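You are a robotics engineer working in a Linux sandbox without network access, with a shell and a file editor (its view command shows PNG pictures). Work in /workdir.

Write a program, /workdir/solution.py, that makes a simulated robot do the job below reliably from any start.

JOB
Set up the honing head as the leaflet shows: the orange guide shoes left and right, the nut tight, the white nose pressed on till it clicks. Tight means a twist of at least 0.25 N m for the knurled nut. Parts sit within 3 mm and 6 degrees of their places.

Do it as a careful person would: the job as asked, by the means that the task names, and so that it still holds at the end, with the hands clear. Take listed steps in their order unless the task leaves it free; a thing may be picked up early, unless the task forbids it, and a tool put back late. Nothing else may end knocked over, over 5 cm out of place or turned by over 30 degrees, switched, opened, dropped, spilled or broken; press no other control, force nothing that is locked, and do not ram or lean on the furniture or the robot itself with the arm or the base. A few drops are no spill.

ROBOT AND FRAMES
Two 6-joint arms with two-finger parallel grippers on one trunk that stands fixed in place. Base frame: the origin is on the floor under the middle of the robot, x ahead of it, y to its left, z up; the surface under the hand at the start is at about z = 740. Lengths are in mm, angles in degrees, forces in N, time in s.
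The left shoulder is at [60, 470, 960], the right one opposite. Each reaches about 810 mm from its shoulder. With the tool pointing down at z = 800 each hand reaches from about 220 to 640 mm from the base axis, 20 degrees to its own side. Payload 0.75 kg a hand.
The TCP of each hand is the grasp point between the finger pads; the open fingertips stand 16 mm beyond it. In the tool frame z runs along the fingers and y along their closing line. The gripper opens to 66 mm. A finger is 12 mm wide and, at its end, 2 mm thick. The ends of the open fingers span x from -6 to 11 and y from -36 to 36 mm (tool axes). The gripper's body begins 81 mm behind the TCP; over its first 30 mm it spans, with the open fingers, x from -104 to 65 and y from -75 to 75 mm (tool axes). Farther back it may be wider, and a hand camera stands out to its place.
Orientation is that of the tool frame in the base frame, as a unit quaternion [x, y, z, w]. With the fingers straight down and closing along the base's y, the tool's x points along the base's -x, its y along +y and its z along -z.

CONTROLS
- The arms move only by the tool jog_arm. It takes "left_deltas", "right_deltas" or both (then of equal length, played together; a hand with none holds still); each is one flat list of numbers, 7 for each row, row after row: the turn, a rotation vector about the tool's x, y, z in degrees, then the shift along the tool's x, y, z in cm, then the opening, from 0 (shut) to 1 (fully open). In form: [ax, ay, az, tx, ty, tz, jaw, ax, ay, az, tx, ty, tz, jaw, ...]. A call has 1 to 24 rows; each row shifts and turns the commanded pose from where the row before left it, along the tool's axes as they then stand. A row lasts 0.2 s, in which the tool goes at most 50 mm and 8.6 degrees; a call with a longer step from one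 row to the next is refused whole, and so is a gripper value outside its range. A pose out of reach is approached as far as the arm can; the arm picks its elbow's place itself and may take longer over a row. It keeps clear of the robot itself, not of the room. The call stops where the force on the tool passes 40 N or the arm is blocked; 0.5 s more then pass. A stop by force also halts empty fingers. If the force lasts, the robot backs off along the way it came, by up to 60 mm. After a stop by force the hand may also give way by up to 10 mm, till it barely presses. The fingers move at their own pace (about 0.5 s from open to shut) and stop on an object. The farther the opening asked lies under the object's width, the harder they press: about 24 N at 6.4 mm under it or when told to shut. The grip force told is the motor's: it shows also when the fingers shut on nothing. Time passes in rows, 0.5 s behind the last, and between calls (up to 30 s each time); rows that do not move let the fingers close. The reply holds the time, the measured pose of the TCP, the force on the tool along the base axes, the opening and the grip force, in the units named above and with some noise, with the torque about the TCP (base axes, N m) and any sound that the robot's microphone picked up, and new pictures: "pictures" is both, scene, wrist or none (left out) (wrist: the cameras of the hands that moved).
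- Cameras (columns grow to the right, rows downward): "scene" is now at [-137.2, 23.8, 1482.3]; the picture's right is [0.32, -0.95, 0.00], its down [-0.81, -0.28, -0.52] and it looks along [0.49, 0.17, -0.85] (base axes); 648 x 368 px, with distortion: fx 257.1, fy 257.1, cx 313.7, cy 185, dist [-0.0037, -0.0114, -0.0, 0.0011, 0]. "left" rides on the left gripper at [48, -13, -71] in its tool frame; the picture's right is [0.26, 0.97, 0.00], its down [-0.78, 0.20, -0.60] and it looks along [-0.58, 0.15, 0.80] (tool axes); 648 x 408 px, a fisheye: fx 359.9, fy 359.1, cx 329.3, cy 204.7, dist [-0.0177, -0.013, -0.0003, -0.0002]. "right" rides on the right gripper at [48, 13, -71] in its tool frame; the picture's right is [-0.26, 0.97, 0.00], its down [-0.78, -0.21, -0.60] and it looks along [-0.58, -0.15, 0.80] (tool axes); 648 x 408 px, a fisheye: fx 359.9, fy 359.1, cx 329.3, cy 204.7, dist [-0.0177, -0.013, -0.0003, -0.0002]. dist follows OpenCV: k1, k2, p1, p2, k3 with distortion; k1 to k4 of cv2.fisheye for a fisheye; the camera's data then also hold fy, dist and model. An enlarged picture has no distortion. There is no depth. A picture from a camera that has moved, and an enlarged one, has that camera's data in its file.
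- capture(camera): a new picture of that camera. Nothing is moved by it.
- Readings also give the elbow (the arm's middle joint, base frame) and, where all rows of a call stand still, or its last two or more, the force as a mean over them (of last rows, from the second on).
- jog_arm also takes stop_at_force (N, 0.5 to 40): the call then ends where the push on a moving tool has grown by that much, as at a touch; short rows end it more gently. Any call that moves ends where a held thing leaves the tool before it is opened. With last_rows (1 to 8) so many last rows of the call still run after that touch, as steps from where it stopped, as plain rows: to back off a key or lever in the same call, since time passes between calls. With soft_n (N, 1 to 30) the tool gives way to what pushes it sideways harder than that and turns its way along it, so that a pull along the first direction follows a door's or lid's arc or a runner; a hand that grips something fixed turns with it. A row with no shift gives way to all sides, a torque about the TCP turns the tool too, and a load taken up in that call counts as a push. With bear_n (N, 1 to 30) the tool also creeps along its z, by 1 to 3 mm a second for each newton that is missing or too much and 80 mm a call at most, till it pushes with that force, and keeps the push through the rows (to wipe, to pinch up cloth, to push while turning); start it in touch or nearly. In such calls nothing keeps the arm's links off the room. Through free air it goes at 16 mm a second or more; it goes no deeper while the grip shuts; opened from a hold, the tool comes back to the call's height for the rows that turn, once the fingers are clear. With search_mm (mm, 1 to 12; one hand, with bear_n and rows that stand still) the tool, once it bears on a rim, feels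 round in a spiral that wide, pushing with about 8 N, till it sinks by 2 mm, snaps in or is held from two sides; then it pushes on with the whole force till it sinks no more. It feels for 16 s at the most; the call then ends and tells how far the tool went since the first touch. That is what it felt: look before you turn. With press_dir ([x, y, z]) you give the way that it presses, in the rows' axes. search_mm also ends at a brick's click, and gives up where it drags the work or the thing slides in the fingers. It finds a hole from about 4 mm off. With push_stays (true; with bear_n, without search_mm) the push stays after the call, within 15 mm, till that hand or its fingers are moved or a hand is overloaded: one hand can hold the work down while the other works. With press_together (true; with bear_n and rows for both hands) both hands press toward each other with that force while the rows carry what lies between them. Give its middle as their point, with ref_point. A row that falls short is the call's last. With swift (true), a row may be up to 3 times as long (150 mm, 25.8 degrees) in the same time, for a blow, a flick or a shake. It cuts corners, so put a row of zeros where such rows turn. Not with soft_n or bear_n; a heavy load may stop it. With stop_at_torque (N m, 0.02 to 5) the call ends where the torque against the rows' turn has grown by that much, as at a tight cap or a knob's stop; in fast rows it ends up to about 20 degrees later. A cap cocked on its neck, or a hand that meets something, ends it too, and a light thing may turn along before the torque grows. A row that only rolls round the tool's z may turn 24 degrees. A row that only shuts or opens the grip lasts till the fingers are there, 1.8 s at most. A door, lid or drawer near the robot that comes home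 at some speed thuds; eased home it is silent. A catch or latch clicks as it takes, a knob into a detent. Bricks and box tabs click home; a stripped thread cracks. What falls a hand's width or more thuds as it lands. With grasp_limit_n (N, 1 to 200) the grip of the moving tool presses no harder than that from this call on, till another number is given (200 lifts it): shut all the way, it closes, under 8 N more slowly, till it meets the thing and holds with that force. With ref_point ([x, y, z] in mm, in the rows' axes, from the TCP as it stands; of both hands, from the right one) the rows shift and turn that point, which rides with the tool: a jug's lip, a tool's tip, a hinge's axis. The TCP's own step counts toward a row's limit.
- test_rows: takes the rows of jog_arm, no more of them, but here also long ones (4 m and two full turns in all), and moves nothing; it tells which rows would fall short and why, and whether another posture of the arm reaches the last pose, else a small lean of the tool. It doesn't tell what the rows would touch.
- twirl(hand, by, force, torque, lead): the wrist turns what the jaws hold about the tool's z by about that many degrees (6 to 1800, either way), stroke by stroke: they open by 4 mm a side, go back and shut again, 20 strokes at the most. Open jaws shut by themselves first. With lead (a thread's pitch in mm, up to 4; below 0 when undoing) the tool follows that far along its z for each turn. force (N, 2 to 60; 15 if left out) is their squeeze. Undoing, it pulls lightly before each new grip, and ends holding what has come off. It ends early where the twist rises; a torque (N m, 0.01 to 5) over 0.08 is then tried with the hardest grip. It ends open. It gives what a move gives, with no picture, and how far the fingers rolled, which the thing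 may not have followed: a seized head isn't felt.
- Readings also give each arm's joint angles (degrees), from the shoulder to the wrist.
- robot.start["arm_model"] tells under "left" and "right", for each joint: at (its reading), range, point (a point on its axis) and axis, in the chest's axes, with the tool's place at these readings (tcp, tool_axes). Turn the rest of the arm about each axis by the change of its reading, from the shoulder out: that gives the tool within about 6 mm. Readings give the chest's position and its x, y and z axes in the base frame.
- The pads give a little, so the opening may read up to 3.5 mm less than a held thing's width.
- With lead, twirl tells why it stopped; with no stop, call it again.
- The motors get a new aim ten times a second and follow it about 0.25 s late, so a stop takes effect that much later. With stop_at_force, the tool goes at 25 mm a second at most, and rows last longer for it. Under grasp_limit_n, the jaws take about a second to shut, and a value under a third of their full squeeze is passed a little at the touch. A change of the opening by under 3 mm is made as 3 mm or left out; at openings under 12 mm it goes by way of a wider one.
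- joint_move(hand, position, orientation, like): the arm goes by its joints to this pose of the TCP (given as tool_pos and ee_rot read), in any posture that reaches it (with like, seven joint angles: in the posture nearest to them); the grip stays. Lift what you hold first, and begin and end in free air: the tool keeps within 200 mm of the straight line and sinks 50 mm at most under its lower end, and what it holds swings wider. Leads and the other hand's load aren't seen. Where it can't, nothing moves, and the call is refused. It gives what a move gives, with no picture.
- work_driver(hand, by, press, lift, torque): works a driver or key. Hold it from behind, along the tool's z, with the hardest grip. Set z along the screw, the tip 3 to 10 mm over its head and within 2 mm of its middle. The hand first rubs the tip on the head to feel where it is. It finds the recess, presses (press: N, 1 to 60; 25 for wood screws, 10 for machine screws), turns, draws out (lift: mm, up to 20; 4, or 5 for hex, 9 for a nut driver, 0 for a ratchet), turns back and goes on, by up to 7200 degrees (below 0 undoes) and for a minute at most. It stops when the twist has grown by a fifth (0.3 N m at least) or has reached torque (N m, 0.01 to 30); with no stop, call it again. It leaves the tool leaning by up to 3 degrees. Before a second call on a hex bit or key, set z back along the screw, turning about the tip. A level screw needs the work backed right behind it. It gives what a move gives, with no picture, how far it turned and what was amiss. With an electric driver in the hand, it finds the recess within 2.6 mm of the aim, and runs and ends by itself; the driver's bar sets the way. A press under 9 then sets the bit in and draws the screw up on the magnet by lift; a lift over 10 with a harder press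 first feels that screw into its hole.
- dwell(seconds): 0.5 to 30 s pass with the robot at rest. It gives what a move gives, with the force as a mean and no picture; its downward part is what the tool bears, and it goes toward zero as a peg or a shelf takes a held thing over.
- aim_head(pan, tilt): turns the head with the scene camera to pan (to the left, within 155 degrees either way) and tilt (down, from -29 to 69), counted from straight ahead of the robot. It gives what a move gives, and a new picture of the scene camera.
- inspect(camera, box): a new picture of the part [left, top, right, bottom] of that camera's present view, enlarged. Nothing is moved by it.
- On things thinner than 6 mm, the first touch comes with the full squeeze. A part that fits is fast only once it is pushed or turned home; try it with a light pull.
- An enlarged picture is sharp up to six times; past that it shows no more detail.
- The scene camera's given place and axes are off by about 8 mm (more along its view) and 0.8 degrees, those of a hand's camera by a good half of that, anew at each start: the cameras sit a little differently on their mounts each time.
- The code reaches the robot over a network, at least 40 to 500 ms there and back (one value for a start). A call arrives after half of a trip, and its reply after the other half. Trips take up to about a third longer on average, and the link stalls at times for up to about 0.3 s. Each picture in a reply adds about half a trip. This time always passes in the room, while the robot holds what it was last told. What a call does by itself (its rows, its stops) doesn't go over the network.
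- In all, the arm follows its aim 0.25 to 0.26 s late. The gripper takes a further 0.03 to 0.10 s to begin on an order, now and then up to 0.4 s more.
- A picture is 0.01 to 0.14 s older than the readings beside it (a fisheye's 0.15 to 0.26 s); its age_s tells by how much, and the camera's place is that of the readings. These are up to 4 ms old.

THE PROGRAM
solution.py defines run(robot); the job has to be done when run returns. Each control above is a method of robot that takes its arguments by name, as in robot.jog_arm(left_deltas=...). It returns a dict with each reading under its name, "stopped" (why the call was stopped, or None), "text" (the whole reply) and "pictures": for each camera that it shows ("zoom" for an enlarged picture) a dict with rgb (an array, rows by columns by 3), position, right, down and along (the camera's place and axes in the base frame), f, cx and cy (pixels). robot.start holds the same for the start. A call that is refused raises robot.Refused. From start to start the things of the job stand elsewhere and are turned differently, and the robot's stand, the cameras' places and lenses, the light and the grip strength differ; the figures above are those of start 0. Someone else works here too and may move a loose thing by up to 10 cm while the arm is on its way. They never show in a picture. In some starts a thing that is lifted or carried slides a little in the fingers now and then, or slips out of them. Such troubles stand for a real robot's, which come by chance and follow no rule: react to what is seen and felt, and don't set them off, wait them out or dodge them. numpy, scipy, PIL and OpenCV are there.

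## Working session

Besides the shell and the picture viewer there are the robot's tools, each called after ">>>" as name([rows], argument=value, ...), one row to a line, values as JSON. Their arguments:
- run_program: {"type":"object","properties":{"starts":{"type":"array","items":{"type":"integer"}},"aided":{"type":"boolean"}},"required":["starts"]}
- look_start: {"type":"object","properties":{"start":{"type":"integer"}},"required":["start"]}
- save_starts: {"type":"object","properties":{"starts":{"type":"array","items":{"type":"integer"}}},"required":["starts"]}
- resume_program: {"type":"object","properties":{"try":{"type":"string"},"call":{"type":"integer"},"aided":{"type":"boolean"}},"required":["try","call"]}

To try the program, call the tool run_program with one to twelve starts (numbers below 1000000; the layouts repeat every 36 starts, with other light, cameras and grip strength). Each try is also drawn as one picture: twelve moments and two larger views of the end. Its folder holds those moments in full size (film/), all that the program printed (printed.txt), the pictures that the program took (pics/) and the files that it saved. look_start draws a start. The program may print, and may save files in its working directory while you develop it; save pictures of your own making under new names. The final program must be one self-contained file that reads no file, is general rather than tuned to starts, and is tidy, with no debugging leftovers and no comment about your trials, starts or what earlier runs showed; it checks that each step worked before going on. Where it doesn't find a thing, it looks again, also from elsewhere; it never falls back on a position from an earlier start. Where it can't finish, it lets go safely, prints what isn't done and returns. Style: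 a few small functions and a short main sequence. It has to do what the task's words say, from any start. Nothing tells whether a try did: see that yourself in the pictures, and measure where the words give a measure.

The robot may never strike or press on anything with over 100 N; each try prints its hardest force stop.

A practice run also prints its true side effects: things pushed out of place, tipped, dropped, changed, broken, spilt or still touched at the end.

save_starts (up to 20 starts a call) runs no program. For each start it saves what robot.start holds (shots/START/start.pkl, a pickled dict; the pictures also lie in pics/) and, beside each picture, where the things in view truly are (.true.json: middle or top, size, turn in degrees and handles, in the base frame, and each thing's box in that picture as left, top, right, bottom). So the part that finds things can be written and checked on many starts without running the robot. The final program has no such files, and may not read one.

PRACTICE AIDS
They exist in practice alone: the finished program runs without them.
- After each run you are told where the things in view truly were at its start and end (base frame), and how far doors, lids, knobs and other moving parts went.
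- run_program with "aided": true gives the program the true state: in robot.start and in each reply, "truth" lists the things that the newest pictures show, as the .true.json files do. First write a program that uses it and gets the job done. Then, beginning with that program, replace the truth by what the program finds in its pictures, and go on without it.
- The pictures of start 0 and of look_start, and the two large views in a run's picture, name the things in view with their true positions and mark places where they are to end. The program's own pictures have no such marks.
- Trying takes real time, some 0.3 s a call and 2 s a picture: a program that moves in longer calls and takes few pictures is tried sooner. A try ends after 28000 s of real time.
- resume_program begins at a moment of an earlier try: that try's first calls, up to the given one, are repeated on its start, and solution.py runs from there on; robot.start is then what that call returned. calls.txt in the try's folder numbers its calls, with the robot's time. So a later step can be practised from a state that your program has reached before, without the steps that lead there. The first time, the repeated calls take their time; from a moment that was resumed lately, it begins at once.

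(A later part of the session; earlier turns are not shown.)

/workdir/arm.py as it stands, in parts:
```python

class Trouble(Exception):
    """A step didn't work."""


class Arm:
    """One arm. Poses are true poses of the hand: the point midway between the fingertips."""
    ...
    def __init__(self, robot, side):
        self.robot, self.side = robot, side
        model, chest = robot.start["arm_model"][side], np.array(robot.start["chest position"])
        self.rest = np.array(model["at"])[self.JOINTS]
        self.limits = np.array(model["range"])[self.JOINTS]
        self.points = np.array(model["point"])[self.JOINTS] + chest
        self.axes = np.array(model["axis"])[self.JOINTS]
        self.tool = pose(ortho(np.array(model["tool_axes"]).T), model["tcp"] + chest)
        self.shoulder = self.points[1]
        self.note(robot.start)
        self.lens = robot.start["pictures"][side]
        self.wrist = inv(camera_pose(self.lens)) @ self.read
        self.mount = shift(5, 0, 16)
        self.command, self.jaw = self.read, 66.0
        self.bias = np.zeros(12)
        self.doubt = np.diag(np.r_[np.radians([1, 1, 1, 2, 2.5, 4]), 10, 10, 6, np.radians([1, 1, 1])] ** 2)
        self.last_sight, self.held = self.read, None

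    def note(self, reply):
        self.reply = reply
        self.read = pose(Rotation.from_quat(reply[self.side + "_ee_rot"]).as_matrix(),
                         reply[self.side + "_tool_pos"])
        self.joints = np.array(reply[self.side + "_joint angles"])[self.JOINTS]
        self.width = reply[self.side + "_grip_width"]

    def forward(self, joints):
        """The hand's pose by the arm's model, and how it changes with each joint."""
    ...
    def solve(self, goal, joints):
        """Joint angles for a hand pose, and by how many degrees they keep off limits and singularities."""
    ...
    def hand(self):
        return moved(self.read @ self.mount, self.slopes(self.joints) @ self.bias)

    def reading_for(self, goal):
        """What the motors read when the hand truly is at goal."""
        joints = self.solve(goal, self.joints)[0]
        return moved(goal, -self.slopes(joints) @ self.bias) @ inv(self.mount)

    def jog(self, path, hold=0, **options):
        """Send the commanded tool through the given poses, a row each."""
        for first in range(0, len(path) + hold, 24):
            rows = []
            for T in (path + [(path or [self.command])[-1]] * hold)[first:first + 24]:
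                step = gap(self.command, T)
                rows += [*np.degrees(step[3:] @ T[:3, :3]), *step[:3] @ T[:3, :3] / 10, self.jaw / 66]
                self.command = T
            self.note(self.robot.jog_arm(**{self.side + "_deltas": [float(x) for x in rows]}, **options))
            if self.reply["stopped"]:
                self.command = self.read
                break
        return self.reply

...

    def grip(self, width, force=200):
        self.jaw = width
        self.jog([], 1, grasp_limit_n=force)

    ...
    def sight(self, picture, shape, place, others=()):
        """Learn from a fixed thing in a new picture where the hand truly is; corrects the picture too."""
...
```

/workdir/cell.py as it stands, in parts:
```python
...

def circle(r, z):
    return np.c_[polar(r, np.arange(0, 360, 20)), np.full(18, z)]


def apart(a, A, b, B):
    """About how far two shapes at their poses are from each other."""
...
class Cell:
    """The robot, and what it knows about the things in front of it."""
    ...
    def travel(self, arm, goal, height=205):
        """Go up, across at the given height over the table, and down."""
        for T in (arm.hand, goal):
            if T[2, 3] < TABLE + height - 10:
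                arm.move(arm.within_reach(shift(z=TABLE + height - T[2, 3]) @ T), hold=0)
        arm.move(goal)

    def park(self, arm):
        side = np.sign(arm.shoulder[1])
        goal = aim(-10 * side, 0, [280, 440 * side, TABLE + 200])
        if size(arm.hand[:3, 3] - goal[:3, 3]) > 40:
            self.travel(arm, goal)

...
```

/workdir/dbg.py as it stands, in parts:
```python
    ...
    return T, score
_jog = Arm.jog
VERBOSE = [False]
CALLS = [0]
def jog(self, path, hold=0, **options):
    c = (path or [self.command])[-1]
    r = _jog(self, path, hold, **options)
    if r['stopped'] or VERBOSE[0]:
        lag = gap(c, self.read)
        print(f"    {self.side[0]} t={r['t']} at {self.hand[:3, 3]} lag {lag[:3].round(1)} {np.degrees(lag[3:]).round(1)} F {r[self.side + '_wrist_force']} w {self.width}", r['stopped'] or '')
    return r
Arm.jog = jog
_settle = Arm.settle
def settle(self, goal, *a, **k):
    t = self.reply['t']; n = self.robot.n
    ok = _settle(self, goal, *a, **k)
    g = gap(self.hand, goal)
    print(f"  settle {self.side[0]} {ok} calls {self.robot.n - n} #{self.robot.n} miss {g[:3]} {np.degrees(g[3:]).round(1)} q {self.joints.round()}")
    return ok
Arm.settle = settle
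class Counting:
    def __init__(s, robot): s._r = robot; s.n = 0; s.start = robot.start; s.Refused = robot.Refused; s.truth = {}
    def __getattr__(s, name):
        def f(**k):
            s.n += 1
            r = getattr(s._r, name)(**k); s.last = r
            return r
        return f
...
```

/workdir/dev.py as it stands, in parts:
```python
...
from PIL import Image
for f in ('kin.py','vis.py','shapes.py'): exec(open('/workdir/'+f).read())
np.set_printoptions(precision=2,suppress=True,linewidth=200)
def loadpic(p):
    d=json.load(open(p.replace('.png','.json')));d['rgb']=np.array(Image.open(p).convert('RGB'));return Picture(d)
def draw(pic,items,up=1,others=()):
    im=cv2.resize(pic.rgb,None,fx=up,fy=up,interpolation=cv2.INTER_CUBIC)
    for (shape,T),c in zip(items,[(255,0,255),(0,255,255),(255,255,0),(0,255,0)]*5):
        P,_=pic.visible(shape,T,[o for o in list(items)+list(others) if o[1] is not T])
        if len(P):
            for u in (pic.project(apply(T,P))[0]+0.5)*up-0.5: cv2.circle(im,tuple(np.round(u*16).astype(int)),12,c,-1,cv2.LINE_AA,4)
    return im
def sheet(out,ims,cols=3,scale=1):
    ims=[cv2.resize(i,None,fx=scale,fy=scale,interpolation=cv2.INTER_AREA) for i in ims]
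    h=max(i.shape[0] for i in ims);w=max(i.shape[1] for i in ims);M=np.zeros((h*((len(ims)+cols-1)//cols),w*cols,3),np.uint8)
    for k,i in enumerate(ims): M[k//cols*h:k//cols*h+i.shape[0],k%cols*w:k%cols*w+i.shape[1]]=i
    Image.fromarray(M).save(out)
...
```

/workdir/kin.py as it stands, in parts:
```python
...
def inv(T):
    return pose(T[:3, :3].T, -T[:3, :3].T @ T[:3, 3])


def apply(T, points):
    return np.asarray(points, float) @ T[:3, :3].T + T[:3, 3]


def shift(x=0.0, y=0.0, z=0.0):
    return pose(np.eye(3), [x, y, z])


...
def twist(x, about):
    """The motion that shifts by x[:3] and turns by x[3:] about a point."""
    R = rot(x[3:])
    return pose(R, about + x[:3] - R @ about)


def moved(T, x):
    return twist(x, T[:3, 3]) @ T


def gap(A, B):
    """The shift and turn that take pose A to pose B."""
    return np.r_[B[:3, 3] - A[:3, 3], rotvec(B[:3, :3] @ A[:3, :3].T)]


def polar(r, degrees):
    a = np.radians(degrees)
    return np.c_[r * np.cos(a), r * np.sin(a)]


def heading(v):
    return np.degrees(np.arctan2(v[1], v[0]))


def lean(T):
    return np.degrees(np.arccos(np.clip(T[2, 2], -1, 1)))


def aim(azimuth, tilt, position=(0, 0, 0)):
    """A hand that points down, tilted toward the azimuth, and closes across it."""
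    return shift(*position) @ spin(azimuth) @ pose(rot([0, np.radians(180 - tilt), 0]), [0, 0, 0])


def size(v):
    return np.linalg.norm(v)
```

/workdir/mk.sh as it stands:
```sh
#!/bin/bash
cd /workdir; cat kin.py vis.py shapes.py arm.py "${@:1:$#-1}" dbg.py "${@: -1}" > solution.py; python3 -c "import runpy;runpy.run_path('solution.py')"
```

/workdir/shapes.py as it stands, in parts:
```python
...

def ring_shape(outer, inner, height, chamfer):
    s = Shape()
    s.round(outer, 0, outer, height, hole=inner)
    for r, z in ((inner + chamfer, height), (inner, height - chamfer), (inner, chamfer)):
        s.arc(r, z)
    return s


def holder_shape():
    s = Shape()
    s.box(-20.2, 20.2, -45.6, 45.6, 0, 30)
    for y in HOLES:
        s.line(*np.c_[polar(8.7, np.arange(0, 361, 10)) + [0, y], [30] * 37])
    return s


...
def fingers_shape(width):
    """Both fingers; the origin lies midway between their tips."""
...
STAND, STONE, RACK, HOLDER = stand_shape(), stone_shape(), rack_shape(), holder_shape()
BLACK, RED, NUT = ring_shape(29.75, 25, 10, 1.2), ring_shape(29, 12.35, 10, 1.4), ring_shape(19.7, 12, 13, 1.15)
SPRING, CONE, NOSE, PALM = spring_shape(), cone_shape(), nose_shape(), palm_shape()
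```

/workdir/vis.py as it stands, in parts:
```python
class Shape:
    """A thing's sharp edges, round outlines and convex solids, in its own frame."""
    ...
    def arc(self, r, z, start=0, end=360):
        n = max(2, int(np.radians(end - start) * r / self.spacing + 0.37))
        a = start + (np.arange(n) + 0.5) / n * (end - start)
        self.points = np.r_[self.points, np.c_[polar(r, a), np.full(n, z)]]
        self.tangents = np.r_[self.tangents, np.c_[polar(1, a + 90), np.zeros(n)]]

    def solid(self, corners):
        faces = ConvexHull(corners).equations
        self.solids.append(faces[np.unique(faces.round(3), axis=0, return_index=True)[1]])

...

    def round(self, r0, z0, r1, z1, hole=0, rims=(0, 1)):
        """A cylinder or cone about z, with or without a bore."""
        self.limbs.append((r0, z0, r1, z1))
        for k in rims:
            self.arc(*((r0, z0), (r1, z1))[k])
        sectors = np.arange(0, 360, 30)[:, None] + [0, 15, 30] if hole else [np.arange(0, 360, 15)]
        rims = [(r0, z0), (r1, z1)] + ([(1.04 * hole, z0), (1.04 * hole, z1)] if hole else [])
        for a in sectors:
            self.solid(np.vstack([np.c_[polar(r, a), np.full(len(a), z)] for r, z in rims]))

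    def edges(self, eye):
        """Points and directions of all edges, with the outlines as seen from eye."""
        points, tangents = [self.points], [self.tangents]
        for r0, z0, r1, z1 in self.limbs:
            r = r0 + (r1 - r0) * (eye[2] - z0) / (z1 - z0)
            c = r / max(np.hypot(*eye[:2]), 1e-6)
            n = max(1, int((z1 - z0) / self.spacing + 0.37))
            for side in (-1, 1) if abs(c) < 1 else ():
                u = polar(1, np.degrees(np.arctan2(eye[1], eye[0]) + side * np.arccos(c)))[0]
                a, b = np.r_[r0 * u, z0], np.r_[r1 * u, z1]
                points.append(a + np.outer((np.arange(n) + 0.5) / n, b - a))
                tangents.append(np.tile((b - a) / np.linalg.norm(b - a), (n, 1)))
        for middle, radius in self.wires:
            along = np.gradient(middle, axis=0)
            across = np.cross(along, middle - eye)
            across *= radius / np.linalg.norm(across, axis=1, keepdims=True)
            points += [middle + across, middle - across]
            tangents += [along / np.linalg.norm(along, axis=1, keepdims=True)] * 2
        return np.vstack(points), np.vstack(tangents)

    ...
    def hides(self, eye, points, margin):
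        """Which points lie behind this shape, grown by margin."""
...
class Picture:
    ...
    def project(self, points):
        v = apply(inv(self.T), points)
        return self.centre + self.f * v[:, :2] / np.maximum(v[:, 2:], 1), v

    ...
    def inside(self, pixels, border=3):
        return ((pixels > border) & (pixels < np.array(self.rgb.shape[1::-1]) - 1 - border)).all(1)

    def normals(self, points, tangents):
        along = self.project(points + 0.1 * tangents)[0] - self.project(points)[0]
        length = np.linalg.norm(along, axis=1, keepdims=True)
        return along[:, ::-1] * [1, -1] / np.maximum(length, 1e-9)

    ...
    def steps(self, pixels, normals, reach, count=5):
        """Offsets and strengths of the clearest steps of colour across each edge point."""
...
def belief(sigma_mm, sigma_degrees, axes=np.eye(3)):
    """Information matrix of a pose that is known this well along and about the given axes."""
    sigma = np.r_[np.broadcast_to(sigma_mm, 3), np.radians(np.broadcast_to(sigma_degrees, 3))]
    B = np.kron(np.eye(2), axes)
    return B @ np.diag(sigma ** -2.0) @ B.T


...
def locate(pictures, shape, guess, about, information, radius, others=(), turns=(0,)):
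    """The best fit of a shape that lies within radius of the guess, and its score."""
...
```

View /workdir/v/a.png

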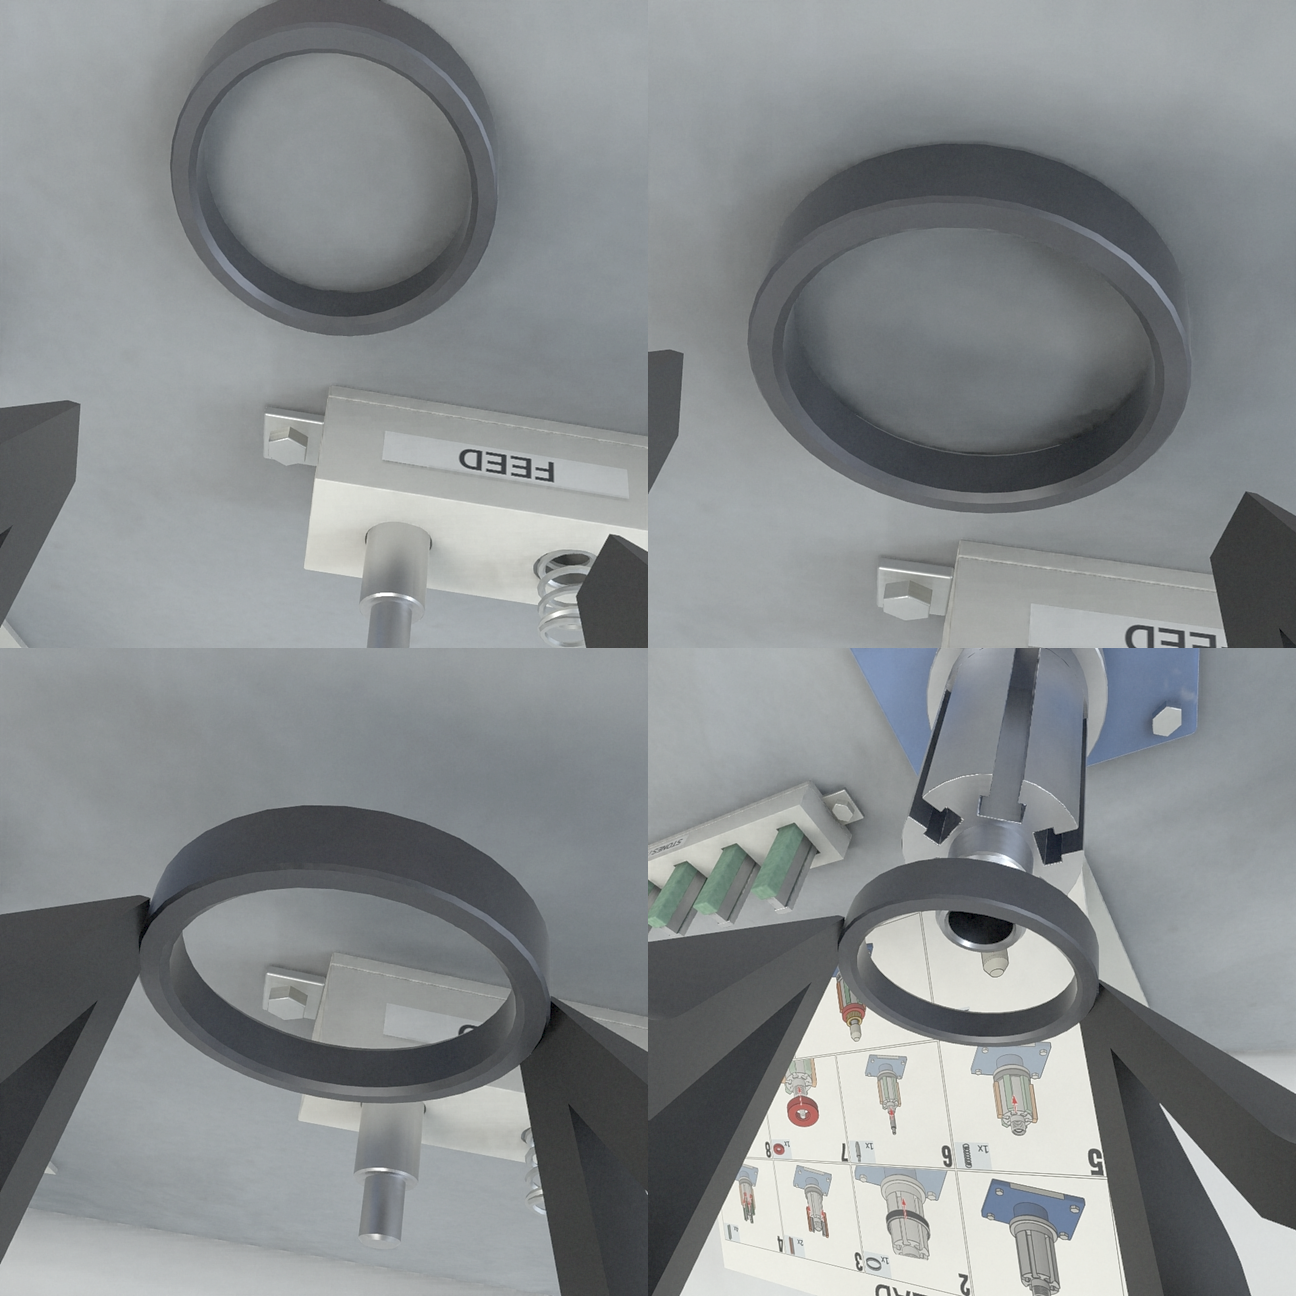

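```bash
cd /workdir && python3 - <<'EOF'
s=open('vis.py').read()
old=s[s.index("    def round(self"):s.index("    def edges(self")]
new='''    def round(self, r0, z0, r1, z1, rims=(0, 1)):
        """A cylinder or cone about z."""
        self.limbs.append((r0, z0, r1, z1))
        for k in rims:
            self.arc(*((r0, z0), (r1, z1))[k])
        self.solid(np.r_[circle(r0, z0), circle(r1, z1)])

    def ring(self, *profile):
        """A convex profile of (r, z), turned about z; its first side is the outer wall."""
        self.limbs.append((*profile[0], *profile[1]))
        inner = min(r for r, _ in profile)
        for r, z in profile:
            self.arc(r, z)
        for a in np.arange(0, 360, 20)[:, None] + [0, 10, 20]:
            self.solid(np.vstack([np.c_[polar(r * (1.012 if r < inner + 2 else 1), a), [z] * 3] for r, z in profile]))

'''
s=s.replace(old,new); open('vis.py','w').write(s)
s=open('kin.py').read()
s=s.replace("def heading(v):","def circle(r, z):\n    return np.c_[polar(r, np.arange(0, 360, 15)), np.full(24, z)]\n\n\ndef heading(v):"); open('kin.py','w').write(s)
s=open('cell.py').read()
s=s.replace('''def circle(r, z):
    return np.c_[polar(r, np.arange(0, 360, 20)), np.full(18, z)]


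''',''); open('cell.py','w').write(s)
s=open('shapes.py').read()
old=s[s.index("def ring_shape"):s.index("def holder_shape")]
new='''def ring_shape(outer, inner, height, edge, chamfer, lower_edge, lower_chamfer):
    s = Shape()
    s.ring((outer, lower_edge), (outer, height - edge), (outer - edge, height), (inner + chamfer, height),
           (inner, height - chamfer), (inner, lower_chamfer), (inner + lower_chamfer, 0), (outer - lower_edge, 0))
    return s


'''
s=s.replace(old,new).replace("ring_shape(29.75, 25, 10, 1.2), ring_shape(29, 12.35, 10, 1.4), ring_shape(19.7, 12, 13, 1.15)","ring_shape(29.75, 25, 10, 0.6, 1, 0.3, 0.3), ring_shape(29, 12.35, 10, 0.6, 1.4, 0.3, 0.3), ring_shape(19.7, 12, 13, 0.6, 1.15, 0.3, 0.3)")
open('shapes.py','w').write(s)
EOF
cat >> dev.py <<'EOF'
def fitmulti(build,dims,free,groups,widths=(4,3,2,1.5,1,1,1),prior=1.0,its=2):
    """groups: list of [pictures,T,others]; one pose for each group"""
    dims=dict(dims);info=belief(30,10);nf=len(free)
    for width in widths:
      for it in range(its):
        n=nf+6*len(groups);H=np.zeros((n,n));g=np.zeros(n);H[:nf,:nf]=np.eye(nf)/prior**2;sc=[]
        S=build(**dims);Sd=[build(**{**dims,k:dims[k]+0.002}) for k in free]
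        for i,(pics,T,others) in enumerate(groups):
          ix=np.r_[np.arange(nf),nf+6*i+np.arange(6)];H[np.ix_(ix[-6:],ix[-6:])]+=info
          for pic in pics:
            eye=apply(inv(T),pic.T[:3,3]);P,t=S.edges(eye);W=apply(T,P)
            keep=pic.inside(pic.project(W)[0])&~S.hides(eye,P,-0.12)
            for o,at in [*pic.cover,*others]: keep&=~o.hides(apply(inv(at),pic.T[:3,3]),apply(inv(at),W),0.3)
            D=[(s.edges(eye)[0][keep]-P[keep])/0.002@T[:3,:3].T if len(s.edges(eye)[0])==len(P) else 0*P[keep] for s in Sd]
            W=W[keep];px,v=pic.project(W);N=pic.normals(W,t[keep]@T[:3,:3].T);miss,st=pic.steps(px,N,int(2.5*width)+4)
            like=st*np.exp(-.5*(miss/width)**2);sh=like/(like.sum(1,keepdims=True)+.15)
            sl=(np.c_[N,-(N*v[:,:2]).sum(1)/v[:,2]]*pic.f/v[:,2:])@pic.T[:3,:3].T
            J=np.c_[np.array([(d*sl).sum(1) for d in D]).reshape(nf,len(W)).T,sl,np.cross(W-T[:3,3],sl)]
            H[np.ix_(ix,ix)]+=(J.T*sh.sum(1))@J/width**2;g[ix]+=J.T@(sh*miss).sum(1)/width**2
            sc.append((st*np.exp(-.5*(miss/1.5)**2)).max(1).mean())
        x=np.linalg.solve(H,g)*1.3
        for k,d in zip(free,x): dims[k]+=d
        for i,v in enumerate(groups): v[1]=twist(x[nf+6*i:][:6],v[1][:3,3])@v[1]
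    print({k:round(float(v),2) for k,v in dims.items()},np.array(sc))
    return dims
EOF
cat > m13.py <<'EOF'
exec(open('dev.py').read()); exec(open('arm.py').read()); exec(open('cell.py').read()); exec(open('dbg.py').read()); locate=_locate
d=pickle.load(open('runs/013_start3/ck_ring.pkl','rb'))
class R: start=d['start']
arms=[Arm(R,s) for s in ('left','right')]
for a,s in zip(arms,d['arms']): a.__dict__.update(s)
stand=d['cell']['stand']; L,Rr=arms
def load(n,a,width):
    p=loadpic(f'runs/013_start3/pics/{n}_zoom.png'); a.read=p.T@a.wrist; a.joints=a.solve(a.read@a.mount,a.joints)[0]
    p.T=a.hand@inv(a.wrist@a.mount); p.cover=[(fingers_shape(width),a.hand)]; a.width=width; return p
groups=[]
for n in ('102',):
    p=load(n,L,58.3); groups.append([[p],L.hand@L.held,[]])
ring=np.eye(4); ring[:3,3]=[543.8,180.5,740.5]
for n in ('020','031'):
    p=load(n,L,66); T,s=locate([p],BLACK,ring,ring[:3,3],belief(5,2),8); print(n,T[:3,3],s); groups.append([[p],T,[]])
for r,l in (('110','111'),('140','141'),('147','148')):
    pl=load(l,L,58.3); pr=load(r,Rr,66); G=L.hand@L.held; pr.cover+=[(fingers_shape(58.3),L.hand),(PALM,L.hand)]
    print(L.sight(pl,STAND,stand,[(BLACK,G)]),Rr.sight(pr,STAND,stand,[(BLACK,G)]))
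    G=L.hand@L.held
    for p in (pl,pr):
        T,s=locate([p],BLACK,G,G[:3,3],belief(2,2),4,[(STAND,stand)]); print(l,T[:3,3]-stand[:3,3],s)
    groups.append([[pl,pr],T,[(STAND,stand)]])
pickle.dump([[[(p.T,p.rgb,p.f,p.centre) for p in g[0]],g[1]] for g in groups],open('v/ringviews.pkl','wb'))
dims=dict(outer=29.75,inner=25,height=10,edge=0.6,chamfer=1,lower_edge=0.3,lower_chamfer=0.3)
dims=fitmulti(ring_shape,dims,list(dims),groups)
S=ring_shape(**dims)
for g in groups: print(g[1][:3,3]-stand[:3,3],lean(g[1]))
sheet('v/a.png',[draw(p,[(S,g[1])],1,g[2]) for g in groups[:3] for p in g[0]]+[draw(p,[(S,g[1])],2,g[2])[324:972,324:972] for g in groups[3:5] for p in g[0]][:3],3,0.8)
EOF
python3 m13.py
```

```text
020 [541.66 181.36 741.33] 0.6500255139861348
031 [542.32 180.55 742.16] 0.668408576733023
True True
111 [ -0.29  -1.12 144.  ] 0.7005368051719044
111 [  0.35   0.26 141.22] 0.7236877642828559
True True
141 [  5.38  -1.97 127.85] 0.6781269453867059
141 [  7.7    1.54 125.49] 0.7179862955219545
True True
148 [  0.37  -0.79 114.18] 0.6912868729294058
148 [  1.17   0.55 113.05] 0.69351419500367
{'outer': 29.62, 'inner': 25.06, 'height': 9.69, 'edge': 0.49, 'chamfer': 1.22, 'lower_edge': 0.13, 'lower_chamfer': 0.98} [0.83 0.81 0.75 0.3  0.84 0.33 0.8  0.83 0.77]
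[ -0.08 146.17  43.8 ] 1.2892048057223353
[ -1.49 142.91   1.84] 0.16067307193477015
[ -0.89 142.06   2.67] 0.09166875486368241
[ -0.42  -1.12 142.38] 0.5160273653725984
[  7.36   0.96 126.05] 3.026866380196705
[  0.32  -0.73 114.41] 2.223038611266215
```

View /workdir/v/a.png

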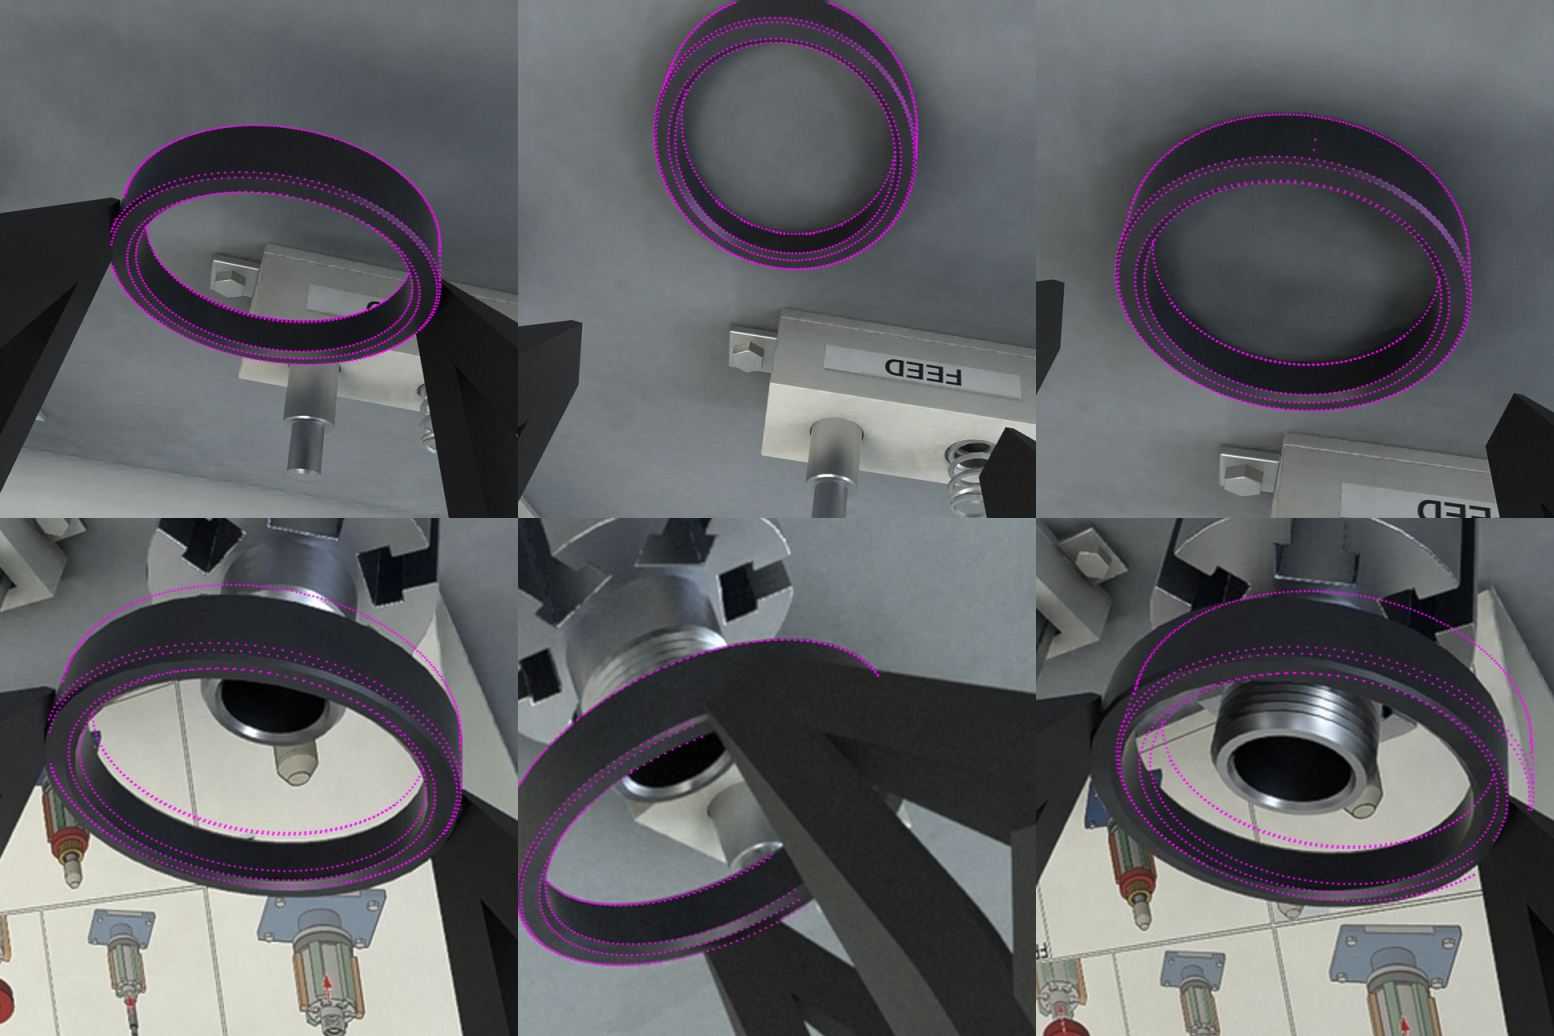

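```bash
cd /workdir && python3 - <<'EOF'
s=open('m13.py').read()
s=s.replace("    groups.append([[pl,pr],T,[(STAND,stand)]])","        if l!='148': groups.append([[p],T,[(STAND,stand)]])\n    if l=='148': groups.append([[pl,pr],T,[(STAND,stand)]])")
s=s.replace("dims=fitmulti(ring_shape,dims,list(dims),groups)","""dims=dict(outer=29.65,inner=25.1,height=10,edge=0.5,chamfer=1.2,lower_edge=0.5,lower_chamfer=1.2)
d2=fitmulti(lambda outer,inner,height,edge,chamfer: ring_shape(outer,inner,height,edge,chamfer,edge,chamfer),{k:dims[k] for k in list(dims)[:5]},list(dims)[1:5],groups)
dims=fitmulti(ring_shape,dims,list(dims)[1:],groups)""")
s=s[:s.index("sheet(")]
open('m13.py','w').write(s)
EOF
python3 m13.py | tail -11
```

```text
148 [  1.17   0.55 113.05] 0.69351419500367
{'outer': 29.65, 'inner': 25.13, 'height': 9.95, 'edge': 0.48, 'chamfer': 1.2} [0.84 0.82 0.74 0.86 0.85 0.83 0.82 0.83 0.78]
{'outer': 29.65, 'inner': 25.12, 'height': 9.45, 'edge': 0.49, 'chamfer': 1.2, 'lower_edge': 0.01, 'lower_chamfer': 0.64} [0.85 0.81 0.74 0.87 0.86 0.85 0.83 0.83 0.77]
[ -0.02 146.17  43.99] 1.3053475622101238
[ -1.33 142.9    1.85] 0.16964423379790364
[ -0.79 142.06   2.8 ] 0.11448619615072798
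[ -0.68  -0.91 144.62] 0.761559727526631
[ -0.32  -0.87 142.32] 0.871697614365974
[  5.11  -1.81 128.36] 2.8237432129511784
[  5.15  -2.06 128.8 ] 2.873629730889199
[  0.29  -0.73 114.65] 2.1793834238890923
```

```bash
cd /workdir && cat > i4.py <<'EOF'
exec(open('dev.py').read())
log=pickle.load(open('v/log15.pkl','rb'));q0=log[0]['q']
for e in log[73:145]:
    if e['tag'] in('j4','j5'):
        g=gap(e['cmd'],e['read'])
        print(e['tag'],'c',(e['qc']-q0)[3:],'q',(e['q']-q0).round(1),'F',e['F'],'quat',Rotation.from_matrix(e['cmd'][:3,:3]).as_quat().round(3)*100)
EOF
python3 i4.py
```

```text
j4 c [-0.59  1.91  1.74] q [-0.1  0.6  0.   0.   0.   0.1] F [1.0, -0.6, 0.5] quat [37.4 90.3 -8.1 19.7]
j4 c [-0.58  2.31  1.74] q [-0.1  0.6  0.   0.4  0.9  0.1] F [-3.6, 4.6, -0.4] quat [37.4 90.3 -8.  19.4]
j4 c [-0.56  2.71  1.72] q [-0.1  0.6  0.3  0.4  0.6  0.1] F [5.1, -6.2, 0.5] quat [37.4 90.4 -7.8 19.1]
j4 c [-0.55  3.11  1.71] q [-0.1  0.6  0.3  0.4  1.4  0.1] F [-6.6, 6.6, -1.3] quat [37.5 90.5 -7.7 18.8]
j4 c [-0.53  3.51  1.7 ] q [-0.1  0.6  0.3  0.5  1.6  0.1] F [-2.1, 2.9, -0.5] quat [37.5 90.5 -7.5 18.5]
j4 c [-0.51  3.91  1.69] q [-0.1  0.6  0.2  0.4  2.3  0.1] F [-3.5, 3.9, -0.5] quat [37.5 90.6 -7.3 18.2]
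j4 c [-0.53  3.51  1.7 ] q [-0.1  0.6  0.1  0.3  2.3  0.1] F [-6.8, 6.8, -1.2] quat [37.5 90.5 -7.5 18.5]
j4 c [-0.55  3.11  1.71] q [-0.1  0.6  0.1  0.3  1.4  0.1] F [0.1, -0.3, 1.0] quat [37.5 90.5 -7.7 18.8]
j4 c [-0.56  2.71  1.72] q [-0.1  0.6  0.1  0.3  1.2  0.1] F [-2.0, 1.2, 0.2] quat [37.5 90.4 -7.8 19.1]
j4 c [-0.58  2.3   1.73] q [-0.1  0.6  0.1  0.2  1.2  0.1] F [-6.7, 8.3, 0.4] quat [37.4 90.3 -8.  19.4]
j4 c [-0.59  1.9   1.74] q [-0.1  0.6  0.1  0.2  0.5  0.1] F [-2.7, 2.0, 0.1] quat [37.4 90.3 -8.1 19.7]
j4 c [-0.61  1.5   1.75] q [-0.1  0.6 -0.2  0.1  0.5  0.1] F [-4.4, 5.0, 0.4] quat [37.4 90.2 -8.3 20. ]
j4 c [-0.62  1.1   1.76] q [-0.1  0.6 -0.2  0.2 -0.2  0.1] F [0.9, -0.6, 1.1] quat [37.4 90.1 -8.4 20.3]
j4 c [-0.64  0.7   1.77] q [-0.1  0.6 -0.2  0.  -0.6  0.1] F [0.6, 0.6, 0.0] quat [37.3 90.  -8.6 20.6]
j4 c [-0.66  0.3   1.78] q [-0.1  0.6 -0.2  0.3 -0.9  0.1] F [-1.6, 1.5, -0.3] quat [37.3 90.  -8.7 21. ]
j4 c [-0.67 -0.1   1.79] q [-0.1  0.6 -0.2  0.1 -1.3  0. ] F [0.0, -1.3, 1.5] quat [37.3 89.9 -8.9 21.3]
j4 c [-0.69 -0.5   1.8 ] q [-0.1  0.6 -0.2  0.2 -1.8  0. ] F [0.8, -0.3, 0.7] quat [37.3 89.8 -9.  21.6]
j4 c [-0.71 -0.9   1.81] q [-0.1  0.6 -0.1  0.2 -2.7  0. ] F [2.4, -3.7, 1.0] quat [37.2 89.7 -9.2 21.9]
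j4 c [-0.69 -0.5   1.8 ] q [-0.1  0.6 -0.1  0.3 -2.1  0. ] F [-1.9, 1.8, -0.4] quat [37.3 89.8 -9.  21.6]
j4 c [-0.67 -0.1   1.79] q [-0.1  0.6 -0.1  0.2 -1.4  0.1] F [-3.8, 3.9, 0.7] quat [37.3 89.9 -8.9 21.3]
j4 c [-0.66  0.3   1.78] q [-0.1  0.6 -0.1  0.2 -1.6  0.1] F [4.2, -3.6, 2.3] quat [37.3 90.  -8.7 21. ]
j4 c [-0.64  0.7   1.77] q [-0.1  0.6 -0.1  0.2 -0.9  0.1] F [-1.7, 2.0, 0.8] quat [37.3 90.  -8.6 20.6]
j4 c [-0.62  1.1   1.76] q [-0.1  0.6 -0.1  0.3 -0.5  0.1] F [-2.4, 2.2, -1.0] quat [37.4 90.1 -8.4 20.3]
j4 c [-0.61  1.5   1.75] q [-0.1  0.6  0.   0.2 -0.4  0.1] F [3.3, -4.6, 1.8] quat [37.4 90.2 -8.3 20. ]
j5 c [-0.61  1.5   2.15] q [-0.1  0.6  0.   0.1 -0.4  0.4] F [1.5, 0.2, 0.1] quat [37.1 90.3 -8.3 20. ]
j5 c [-0.61  1.5   2.55] q [-0.1  0.6  0.   0.1 -0.4  0.5] F [1.1, 0.0, 0.1] quat [36.8 90.4 -8.4 20. ]
j5 c [-0.61  1.5   2.95] q [-0.1  0.7  0.   0.5  0.   0.5] F [0.1, 0.6, 0.1] quat [36.4 90.6 -8.5 20. ]
j5 c [-0.62  1.5   3.36] q [-0.1  0.7  0.   0.5 -0.1  1.3] F [0.5, 0.9, 0.2] quat [36.1 90.7 -8.5 19.9]
j5 c [-0.62  1.51  3.76] q [-0.1  0.7  0.   0.4  0.   1.6] F [-1.5, 2.8, -0.7] quat [35.8 90.8 -8.6 19.9]
j5 c [-0.63  1.51  4.17] q [-0.1  0.7  0.   0.4 -0.1  2. ] F [-1.7, 0.8, -0.3] quat [35.5 90.9 -8.7 19.9]
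j5 c [-0.62  1.51  3.76] q [-0.1  0.7  0.   0.1  0.1  2. ] F [-5.5, 6.3, -0.1] quat [35.8 90.8 -8.6 19.9]
j5 c [-0.62  1.51  3.36] q [-0.1  0.7 -0.1  0.1  0.1  2. ] F [-1.8, 2.9, -0.1] quat [36.1 90.7 -8.5 19.9]
j5 c [-0.61  1.51  2.95] q [-0.1  0.7 -0.1  0.   0.1  1.9] F [-0.7, 0.8, 0.4] quat [36.4 90.6 -8.5 19.9]
j5 c [-0.6   1.51  2.54] q [ 0.   0.7 -0.1  0.   0.1  1.2] F [-0.9, 0.2, 0.6] quat [36.8 90.4 -8.4 20. ]
j5 c [-0.6   1.51  2.14] q [ 0.   0.7 -0.1  0.   0.1  1.2] F [-0.4, 0.4, -0.2] quat [37.1 90.3 -8.3 20. ]
j5 c [-0.59  1.51  1.73] q [ 0.   0.7 -0.1  0.   0.1  0.5] F [-1.2, 1.0, 0.4] quat [37.4 90.2 -8.3 20. ]
j5 c [-0.58  1.51  1.33] q [ 0.   0.7 -0.1  0.   0.1  0.5] F [-2.1, 1.0, -0.4] quat [37.7 90.  -8.2 20.1]
j5 c [-0.58  1.51  0.92] q [ 0.   0.7 -0.1  0.1  0.1 -0.3] F [-1.1, 0.7, 0.6] quat [38.  89.9 -8.1 20.1]
j5 c [-0.57  1.51  0.52] q [ 0.   0.7 -0.1  0.1  0.1 -0.9] F [-1.3, -0.1, -0.2] quat [38.3 89.8 -8.1 20.1]
j5 c [-0.56  1.51  0.11] q [ 0.   0.7 -0.1  0.1  0.1 -1. ] F [-0.8, -0.9, -0.7] quat [38.6 89.6 -8.  20.1]
j5 c [-0.56  1.51 -0.29] q [ 0.   0.7 -0.1  0.   0.1 -1.2] F [-2.5, 3.4, -0.1] quat [39.  89.5 -7.9 20.2]
j5 c [-0.55  1.51 -0.7 ] q [ 0.   0.7 -0.1  0.1  0.1 -1.9] F [0.2, 0.9, 0.2] quat [39.3 89.4 -7.9 20.2]
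j5 c [-0.56  1.51 -0.29] q [ 0.   0.7 -0.1  0.3 -0.3 -1.9] F [3.8, -5.1, 0.5] quat [39.  89.5 -7.9 20.2]
j5 c [-0.56  1.51  0.11] q [ 0.   0.7 -0.1  0.4 -0.2 -1.8] F [-1.0, 2.3, -0.1] quat [38.6 89.6 -8.  20.1]
j5 c [-0.56  1.51  0.51] q [ 0.   0.7 -0.1  0.4 -0.1 -1.6] F [-0.5, 0.2, 0.7] quat [38.3 89.8 -8.1 20.1]
j5 c [-0.57  1.52  0.91] q [ 0.   0.7 -0.1  0.4  0.1 -1.4] F [-1.0, 1.2, -0.5] quat [38.  89.9 -8.1 20.1]
j5 c [-0.57  1.52  1.32] q [ 0.   0.7  0.   0.1 -0.1 -0.3] F [-1.6, 3.3, 0.1] quat [37.7 90.  -8.2 20.1]
j5 c [-0.58  1.52  1.72] q [ 0.   0.7 -0.1  0.2 -0.3 -0.1] F [2.2, -1.8, 0.6] quat [37.4 90.2 -8.3 20. ]
```

```bash
cd /workdir && cp arm.py old/arm_v1.py && python3 - <<'EOF'
s=open('shapes.py').read()
old=s[s.index("def ring_shape"):s.index("def holder_shape")]
new='''def ring_shape(outer, inner, height, edge, chamfer):
    s = Shape()
    s.ring((outer, edge), (outer, height - edge), (outer - edge, height), (inner + chamfer, height),
           (inner, height - chamfer), (inner, chamfer), (inner + chamfer, 0), (outer - edge, 0))
    return s


'''
s=s.replace(old,new).replace("ring_shape(29.75, 25, 10, 0.6, 1, 0.3, 0.3), ring_shape(29, 12.35, 10, 0.6, 1.4, 0.3, 0.3), ring_shape(19.7, 12, 13, 0.6, 1.15, 0.3, 0.3)","ring_shape(29.65, 25.13, 10, 0.5, 1.2), ring_shape(28.9, 12.35, 10, 0.5, 1.2), ring_shape(19.7, 12, 13, 0.5, 1.2)")
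open('shapes.py','w').write(s)
s=open('arm.py').read()
old=s[s.index("    def jog(self"):s.index("    def grip(self")]
new='''    def jog(self, path, hold=2, **options):
        """Send the commanded tool through the given poses, a row each, and keep track of the joints' play."""
        joints, hand, poses = self.joints, self.read @ self.mount, [self.command] + path
        rows = []
        for A, B in zip(poses, poses[1:] + poses[-1:] * hold):
            step = gap(A, B)
            rows.append([*np.degrees(step[3:] @ B[:3, :3]), *step[:3] @ B[:3, :3] / 10, self.jaw / 66])
        rows += [[0, 0, 0, 0, 0, 0, self.jaw / 66]] * (len(path) + hold - len(rows))
        for first in range(0, len(rows), 24):
            deltas = np.round(rows[first:first + 24], 5).ravel().tolist()
            self.note(self.robot.jog_arm(**{self.side + "_deltas": deltas}, **options))
            if self.reply["stopped"]:
                break
        J, expected = self.forward(self.joints)[1], 0
        for A, B in zip(poses, path):
            lag = self.slack + np.linalg.solve(J, gap(A @ self.mount, B @ self.mount))
            self.slack = np.clip(lag, -PLAY, PLAY)
            expected = expected + lag - self.slack
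        if len(path) == 1:
            turned = np.radians(self.joints - joints)
            turned += np.linalg.pinv(J[:3]) @ (gap(hand, self.read @ self.mount)[:3] - J[:3] @ turned)
            stuck = (np.abs(expected) > 0.5 * JITTER) & (turned * expected < 0.3 * expected ** 2)
            self.slack = np.where(np.abs(turned) > JITTER, np.sign(turned) * PLAY, self.slack * (1 - 0.12 * stuck))
        if self.reply["stopped"]:
            self.slack = 0 * PLAY
        self.command = moved(self.read @ self.mount, J @ self.slack) @ inv(self.mount)
        return self.reply

    def line(self, target, stride):
        way = gap(self.command, target)
        n = int(max(size(way[:3]) / stride, np.degrees(size(way[3:])) / 7)) + 1
        path = [moved(self.command, way * (i + 1) / n) for i in range(n)]
        joints = self.joints
        for T in path:
            joints, room = self.solve(T @ self.mount, joints)
            if room < -6:
                raise Trouble(f"the {self.side} hand can't reach {T[:3, 3].round()}")
        return path

    def move(self, goal, stride=35, hold=2):
        """Go straight to a pose through free air, to within a few millimetres."""
        goal = self.reading_for(goal) @ self.mount
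        J = self.forward(self.solve(goal, self.joints)[0])[1]
        turns = np.linalg.solve(J, gap(self.read @ self.mount, goal))
        slack = np.clip(self.slack + 8 * turns, -PLAY, PLAY)
        return self.jog(self.line(moved(goal, J @ slack) @ inv(self.mount), stride), hold)

    def creep(self, way, point=(0, 0, 0)):
        """Shift a point that rides with the hand by a short way, allowing for the joints' play."""
        hand, J = self.hand, self.forward(self.joints)[1]
        effect = J[:3] + np.cross(J[3:].T, hand[:3, :3] @ point).T
        drive, step = np.linalg.inv(J)[:, :3], np.array(way, float)
        for radius in (10, 4, 1.5, 0.5, 0.15):
            steps = step + radius * SCATTER
            lag, cost = self.slack + steps @ drive.T, 0.001 * (steps ** 2).sum(1)
            for doubt, weight in ((-0.25, 0.15), (0, 1), (0.25, 0.15)):
                far = PLAY * (1 + doubt)
                turns = lag - np.clip(lag, -np.where(self.slack > 0, far, PLAY), np.where(self.slack > 0, PLAY, far))
                cost += weight * ((turns @ effect.T - way) ** 2 @ [1, 1, 0.3])
            step = steps[np.argmin(cost)]
        self.jog([shift(*step) @ self.command])
        return apply(self.hand, point) - apply(hand, point)

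    def settle(self, goal, across=1.0, height=1.5, point=(0, 0, 0)):
        """Bring a point that rides with the hand to where goal has it."""
        for _ in range(8):
            miss = apply(goal, point) - apply(self.hand, point)
            if size(miss[:2]) < across and abs(miss[2]) < height:
                return True
            self.creep(miss, point)
        return False

'''
s=s.replace(old,new)
s=s.replace('''class Trouble(Exception):''','''PLAY = np.radians([0.27, 0.9, 0.53, 0.11, 0.18, 0.34])
JITTER = np.radians([0.05, 0.08, 0.13, 0.15, 0.15, 0.15])
SCATTER = np.r_[np.zeros((1, 3)), np.random.default_rng(0).normal(size=(1500, 3))]


class Trouble(Exception):''')
s=s.replace("self.command, self.jaw = self.read, 66.0","self.command, self.slack, self.jaw = self.read, np.zeros(6), 66.0")
open('arm.py','w').write(s)
s=open('dbg.py').read()
old=s[s.index("_jog = Arm.jog"):s.index("class Counting")]
new='''_jog = Arm.jog
VERBOSE = [False]
LOG = []
def jog(self, path, hold=2, **options):
    c0, r0, s0 = self.command, self.read, self.slack
    r = _jog(self, path, hold, **options)
    c = (path or [c0])[-1]
    LOG.append(dict(side=self.side, t=r['t'], c0=c0, c=c, r0=r0, read=self.read, q=self.joints, s0=s0, n=len(path), F=r[self.side + '_wrist_force'], M=r[self.side + '_moment'], w=self.width))
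    if r['stopped'] or VERBOSE[0]:
        print(f"    {self.side[0]} #{self.robot.n} at {self.hand[:3, 3].round(1)} cmd {gap(c0, c)[:3].round(1)} s {(self.slack / PLAY).round(1)} F {r[self.side + '_wrist_force']} w {self.width}", r['stopped'] or '')
    return r
Arm.jog = jog
_settle = Arm.settle
def settle(self, goal, *a, **k):
    t = self.reply['t']; n = self.robot.n
    ok = _settle(self, goal, *a, **k)
    g = gap(self.hand, goal)
    print(f"  settle {self.side[0]} {ok} calls {self.robot.n - n} #{self.robot.n} miss {g[:3]} {np.degrees(g[3:]).round(1)} q {self.joints.round()}")
    return ok
Arm.settle = settle
'''
s=s.replace(old,new); open('dbg.py','w').write(s)
EOF
cat > e10.py <<'EOF'


def run(robot):
    robot = Counting(robot)
    cell = Cell(robot); L, R = cell.arms
    rng = np.random.default_rng(0)
    def err(arm, goal):
        g = gap(arm.hand, goal); return np.r_[g[:3], np.degrees(g[3:])].round(1)
    try:
      for arm, goals in ((L, [aim(-40, 28, [545, 50, 905]), aim(-20, 25, [560, 230, 850]), aim(-60, 25, [360, -50, 810])]), (R, [aim(0, 25, [570, -200, 840]), aim(50, 25, [360, -50, 810])])):
        for a in cell.arms: cell.park(a)
        for goal in goals:
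            cell.travel(arm, shift(z=28) @ goal); print('travel', err(arm, shift(z=28) @ goal))
            arm.move(shift(z=14) @ goal); print('move  ', err(arm, shift(z=14) @ goal))
            for z in (10, 7, 4, 2, 0):
                g = shift(z=z) @ goal
                arm.creep(gap(arm.hand, g)[:3]); print('creep ', err(arm, g))
            for k in range(4):
                g = shift(*rng.normal(size=2) * 1.2, 0) @ goal
                arm.settle(g, 0.3, 1)
            for d in ((9, 0, 8), (-9, 6, 8), (0, -9, -10), (-6, 6, -6), (6, -3, 10), (0, 0, -10)):
                arm.jog([shift(*np.array(d) * 1.5) @ arm.command])
    finally:
        pickle.dump(LOG, open('log.pkl', 'wb'))
EOF
./mk.sh cell.py e10.py
```

```text
(no output)
```

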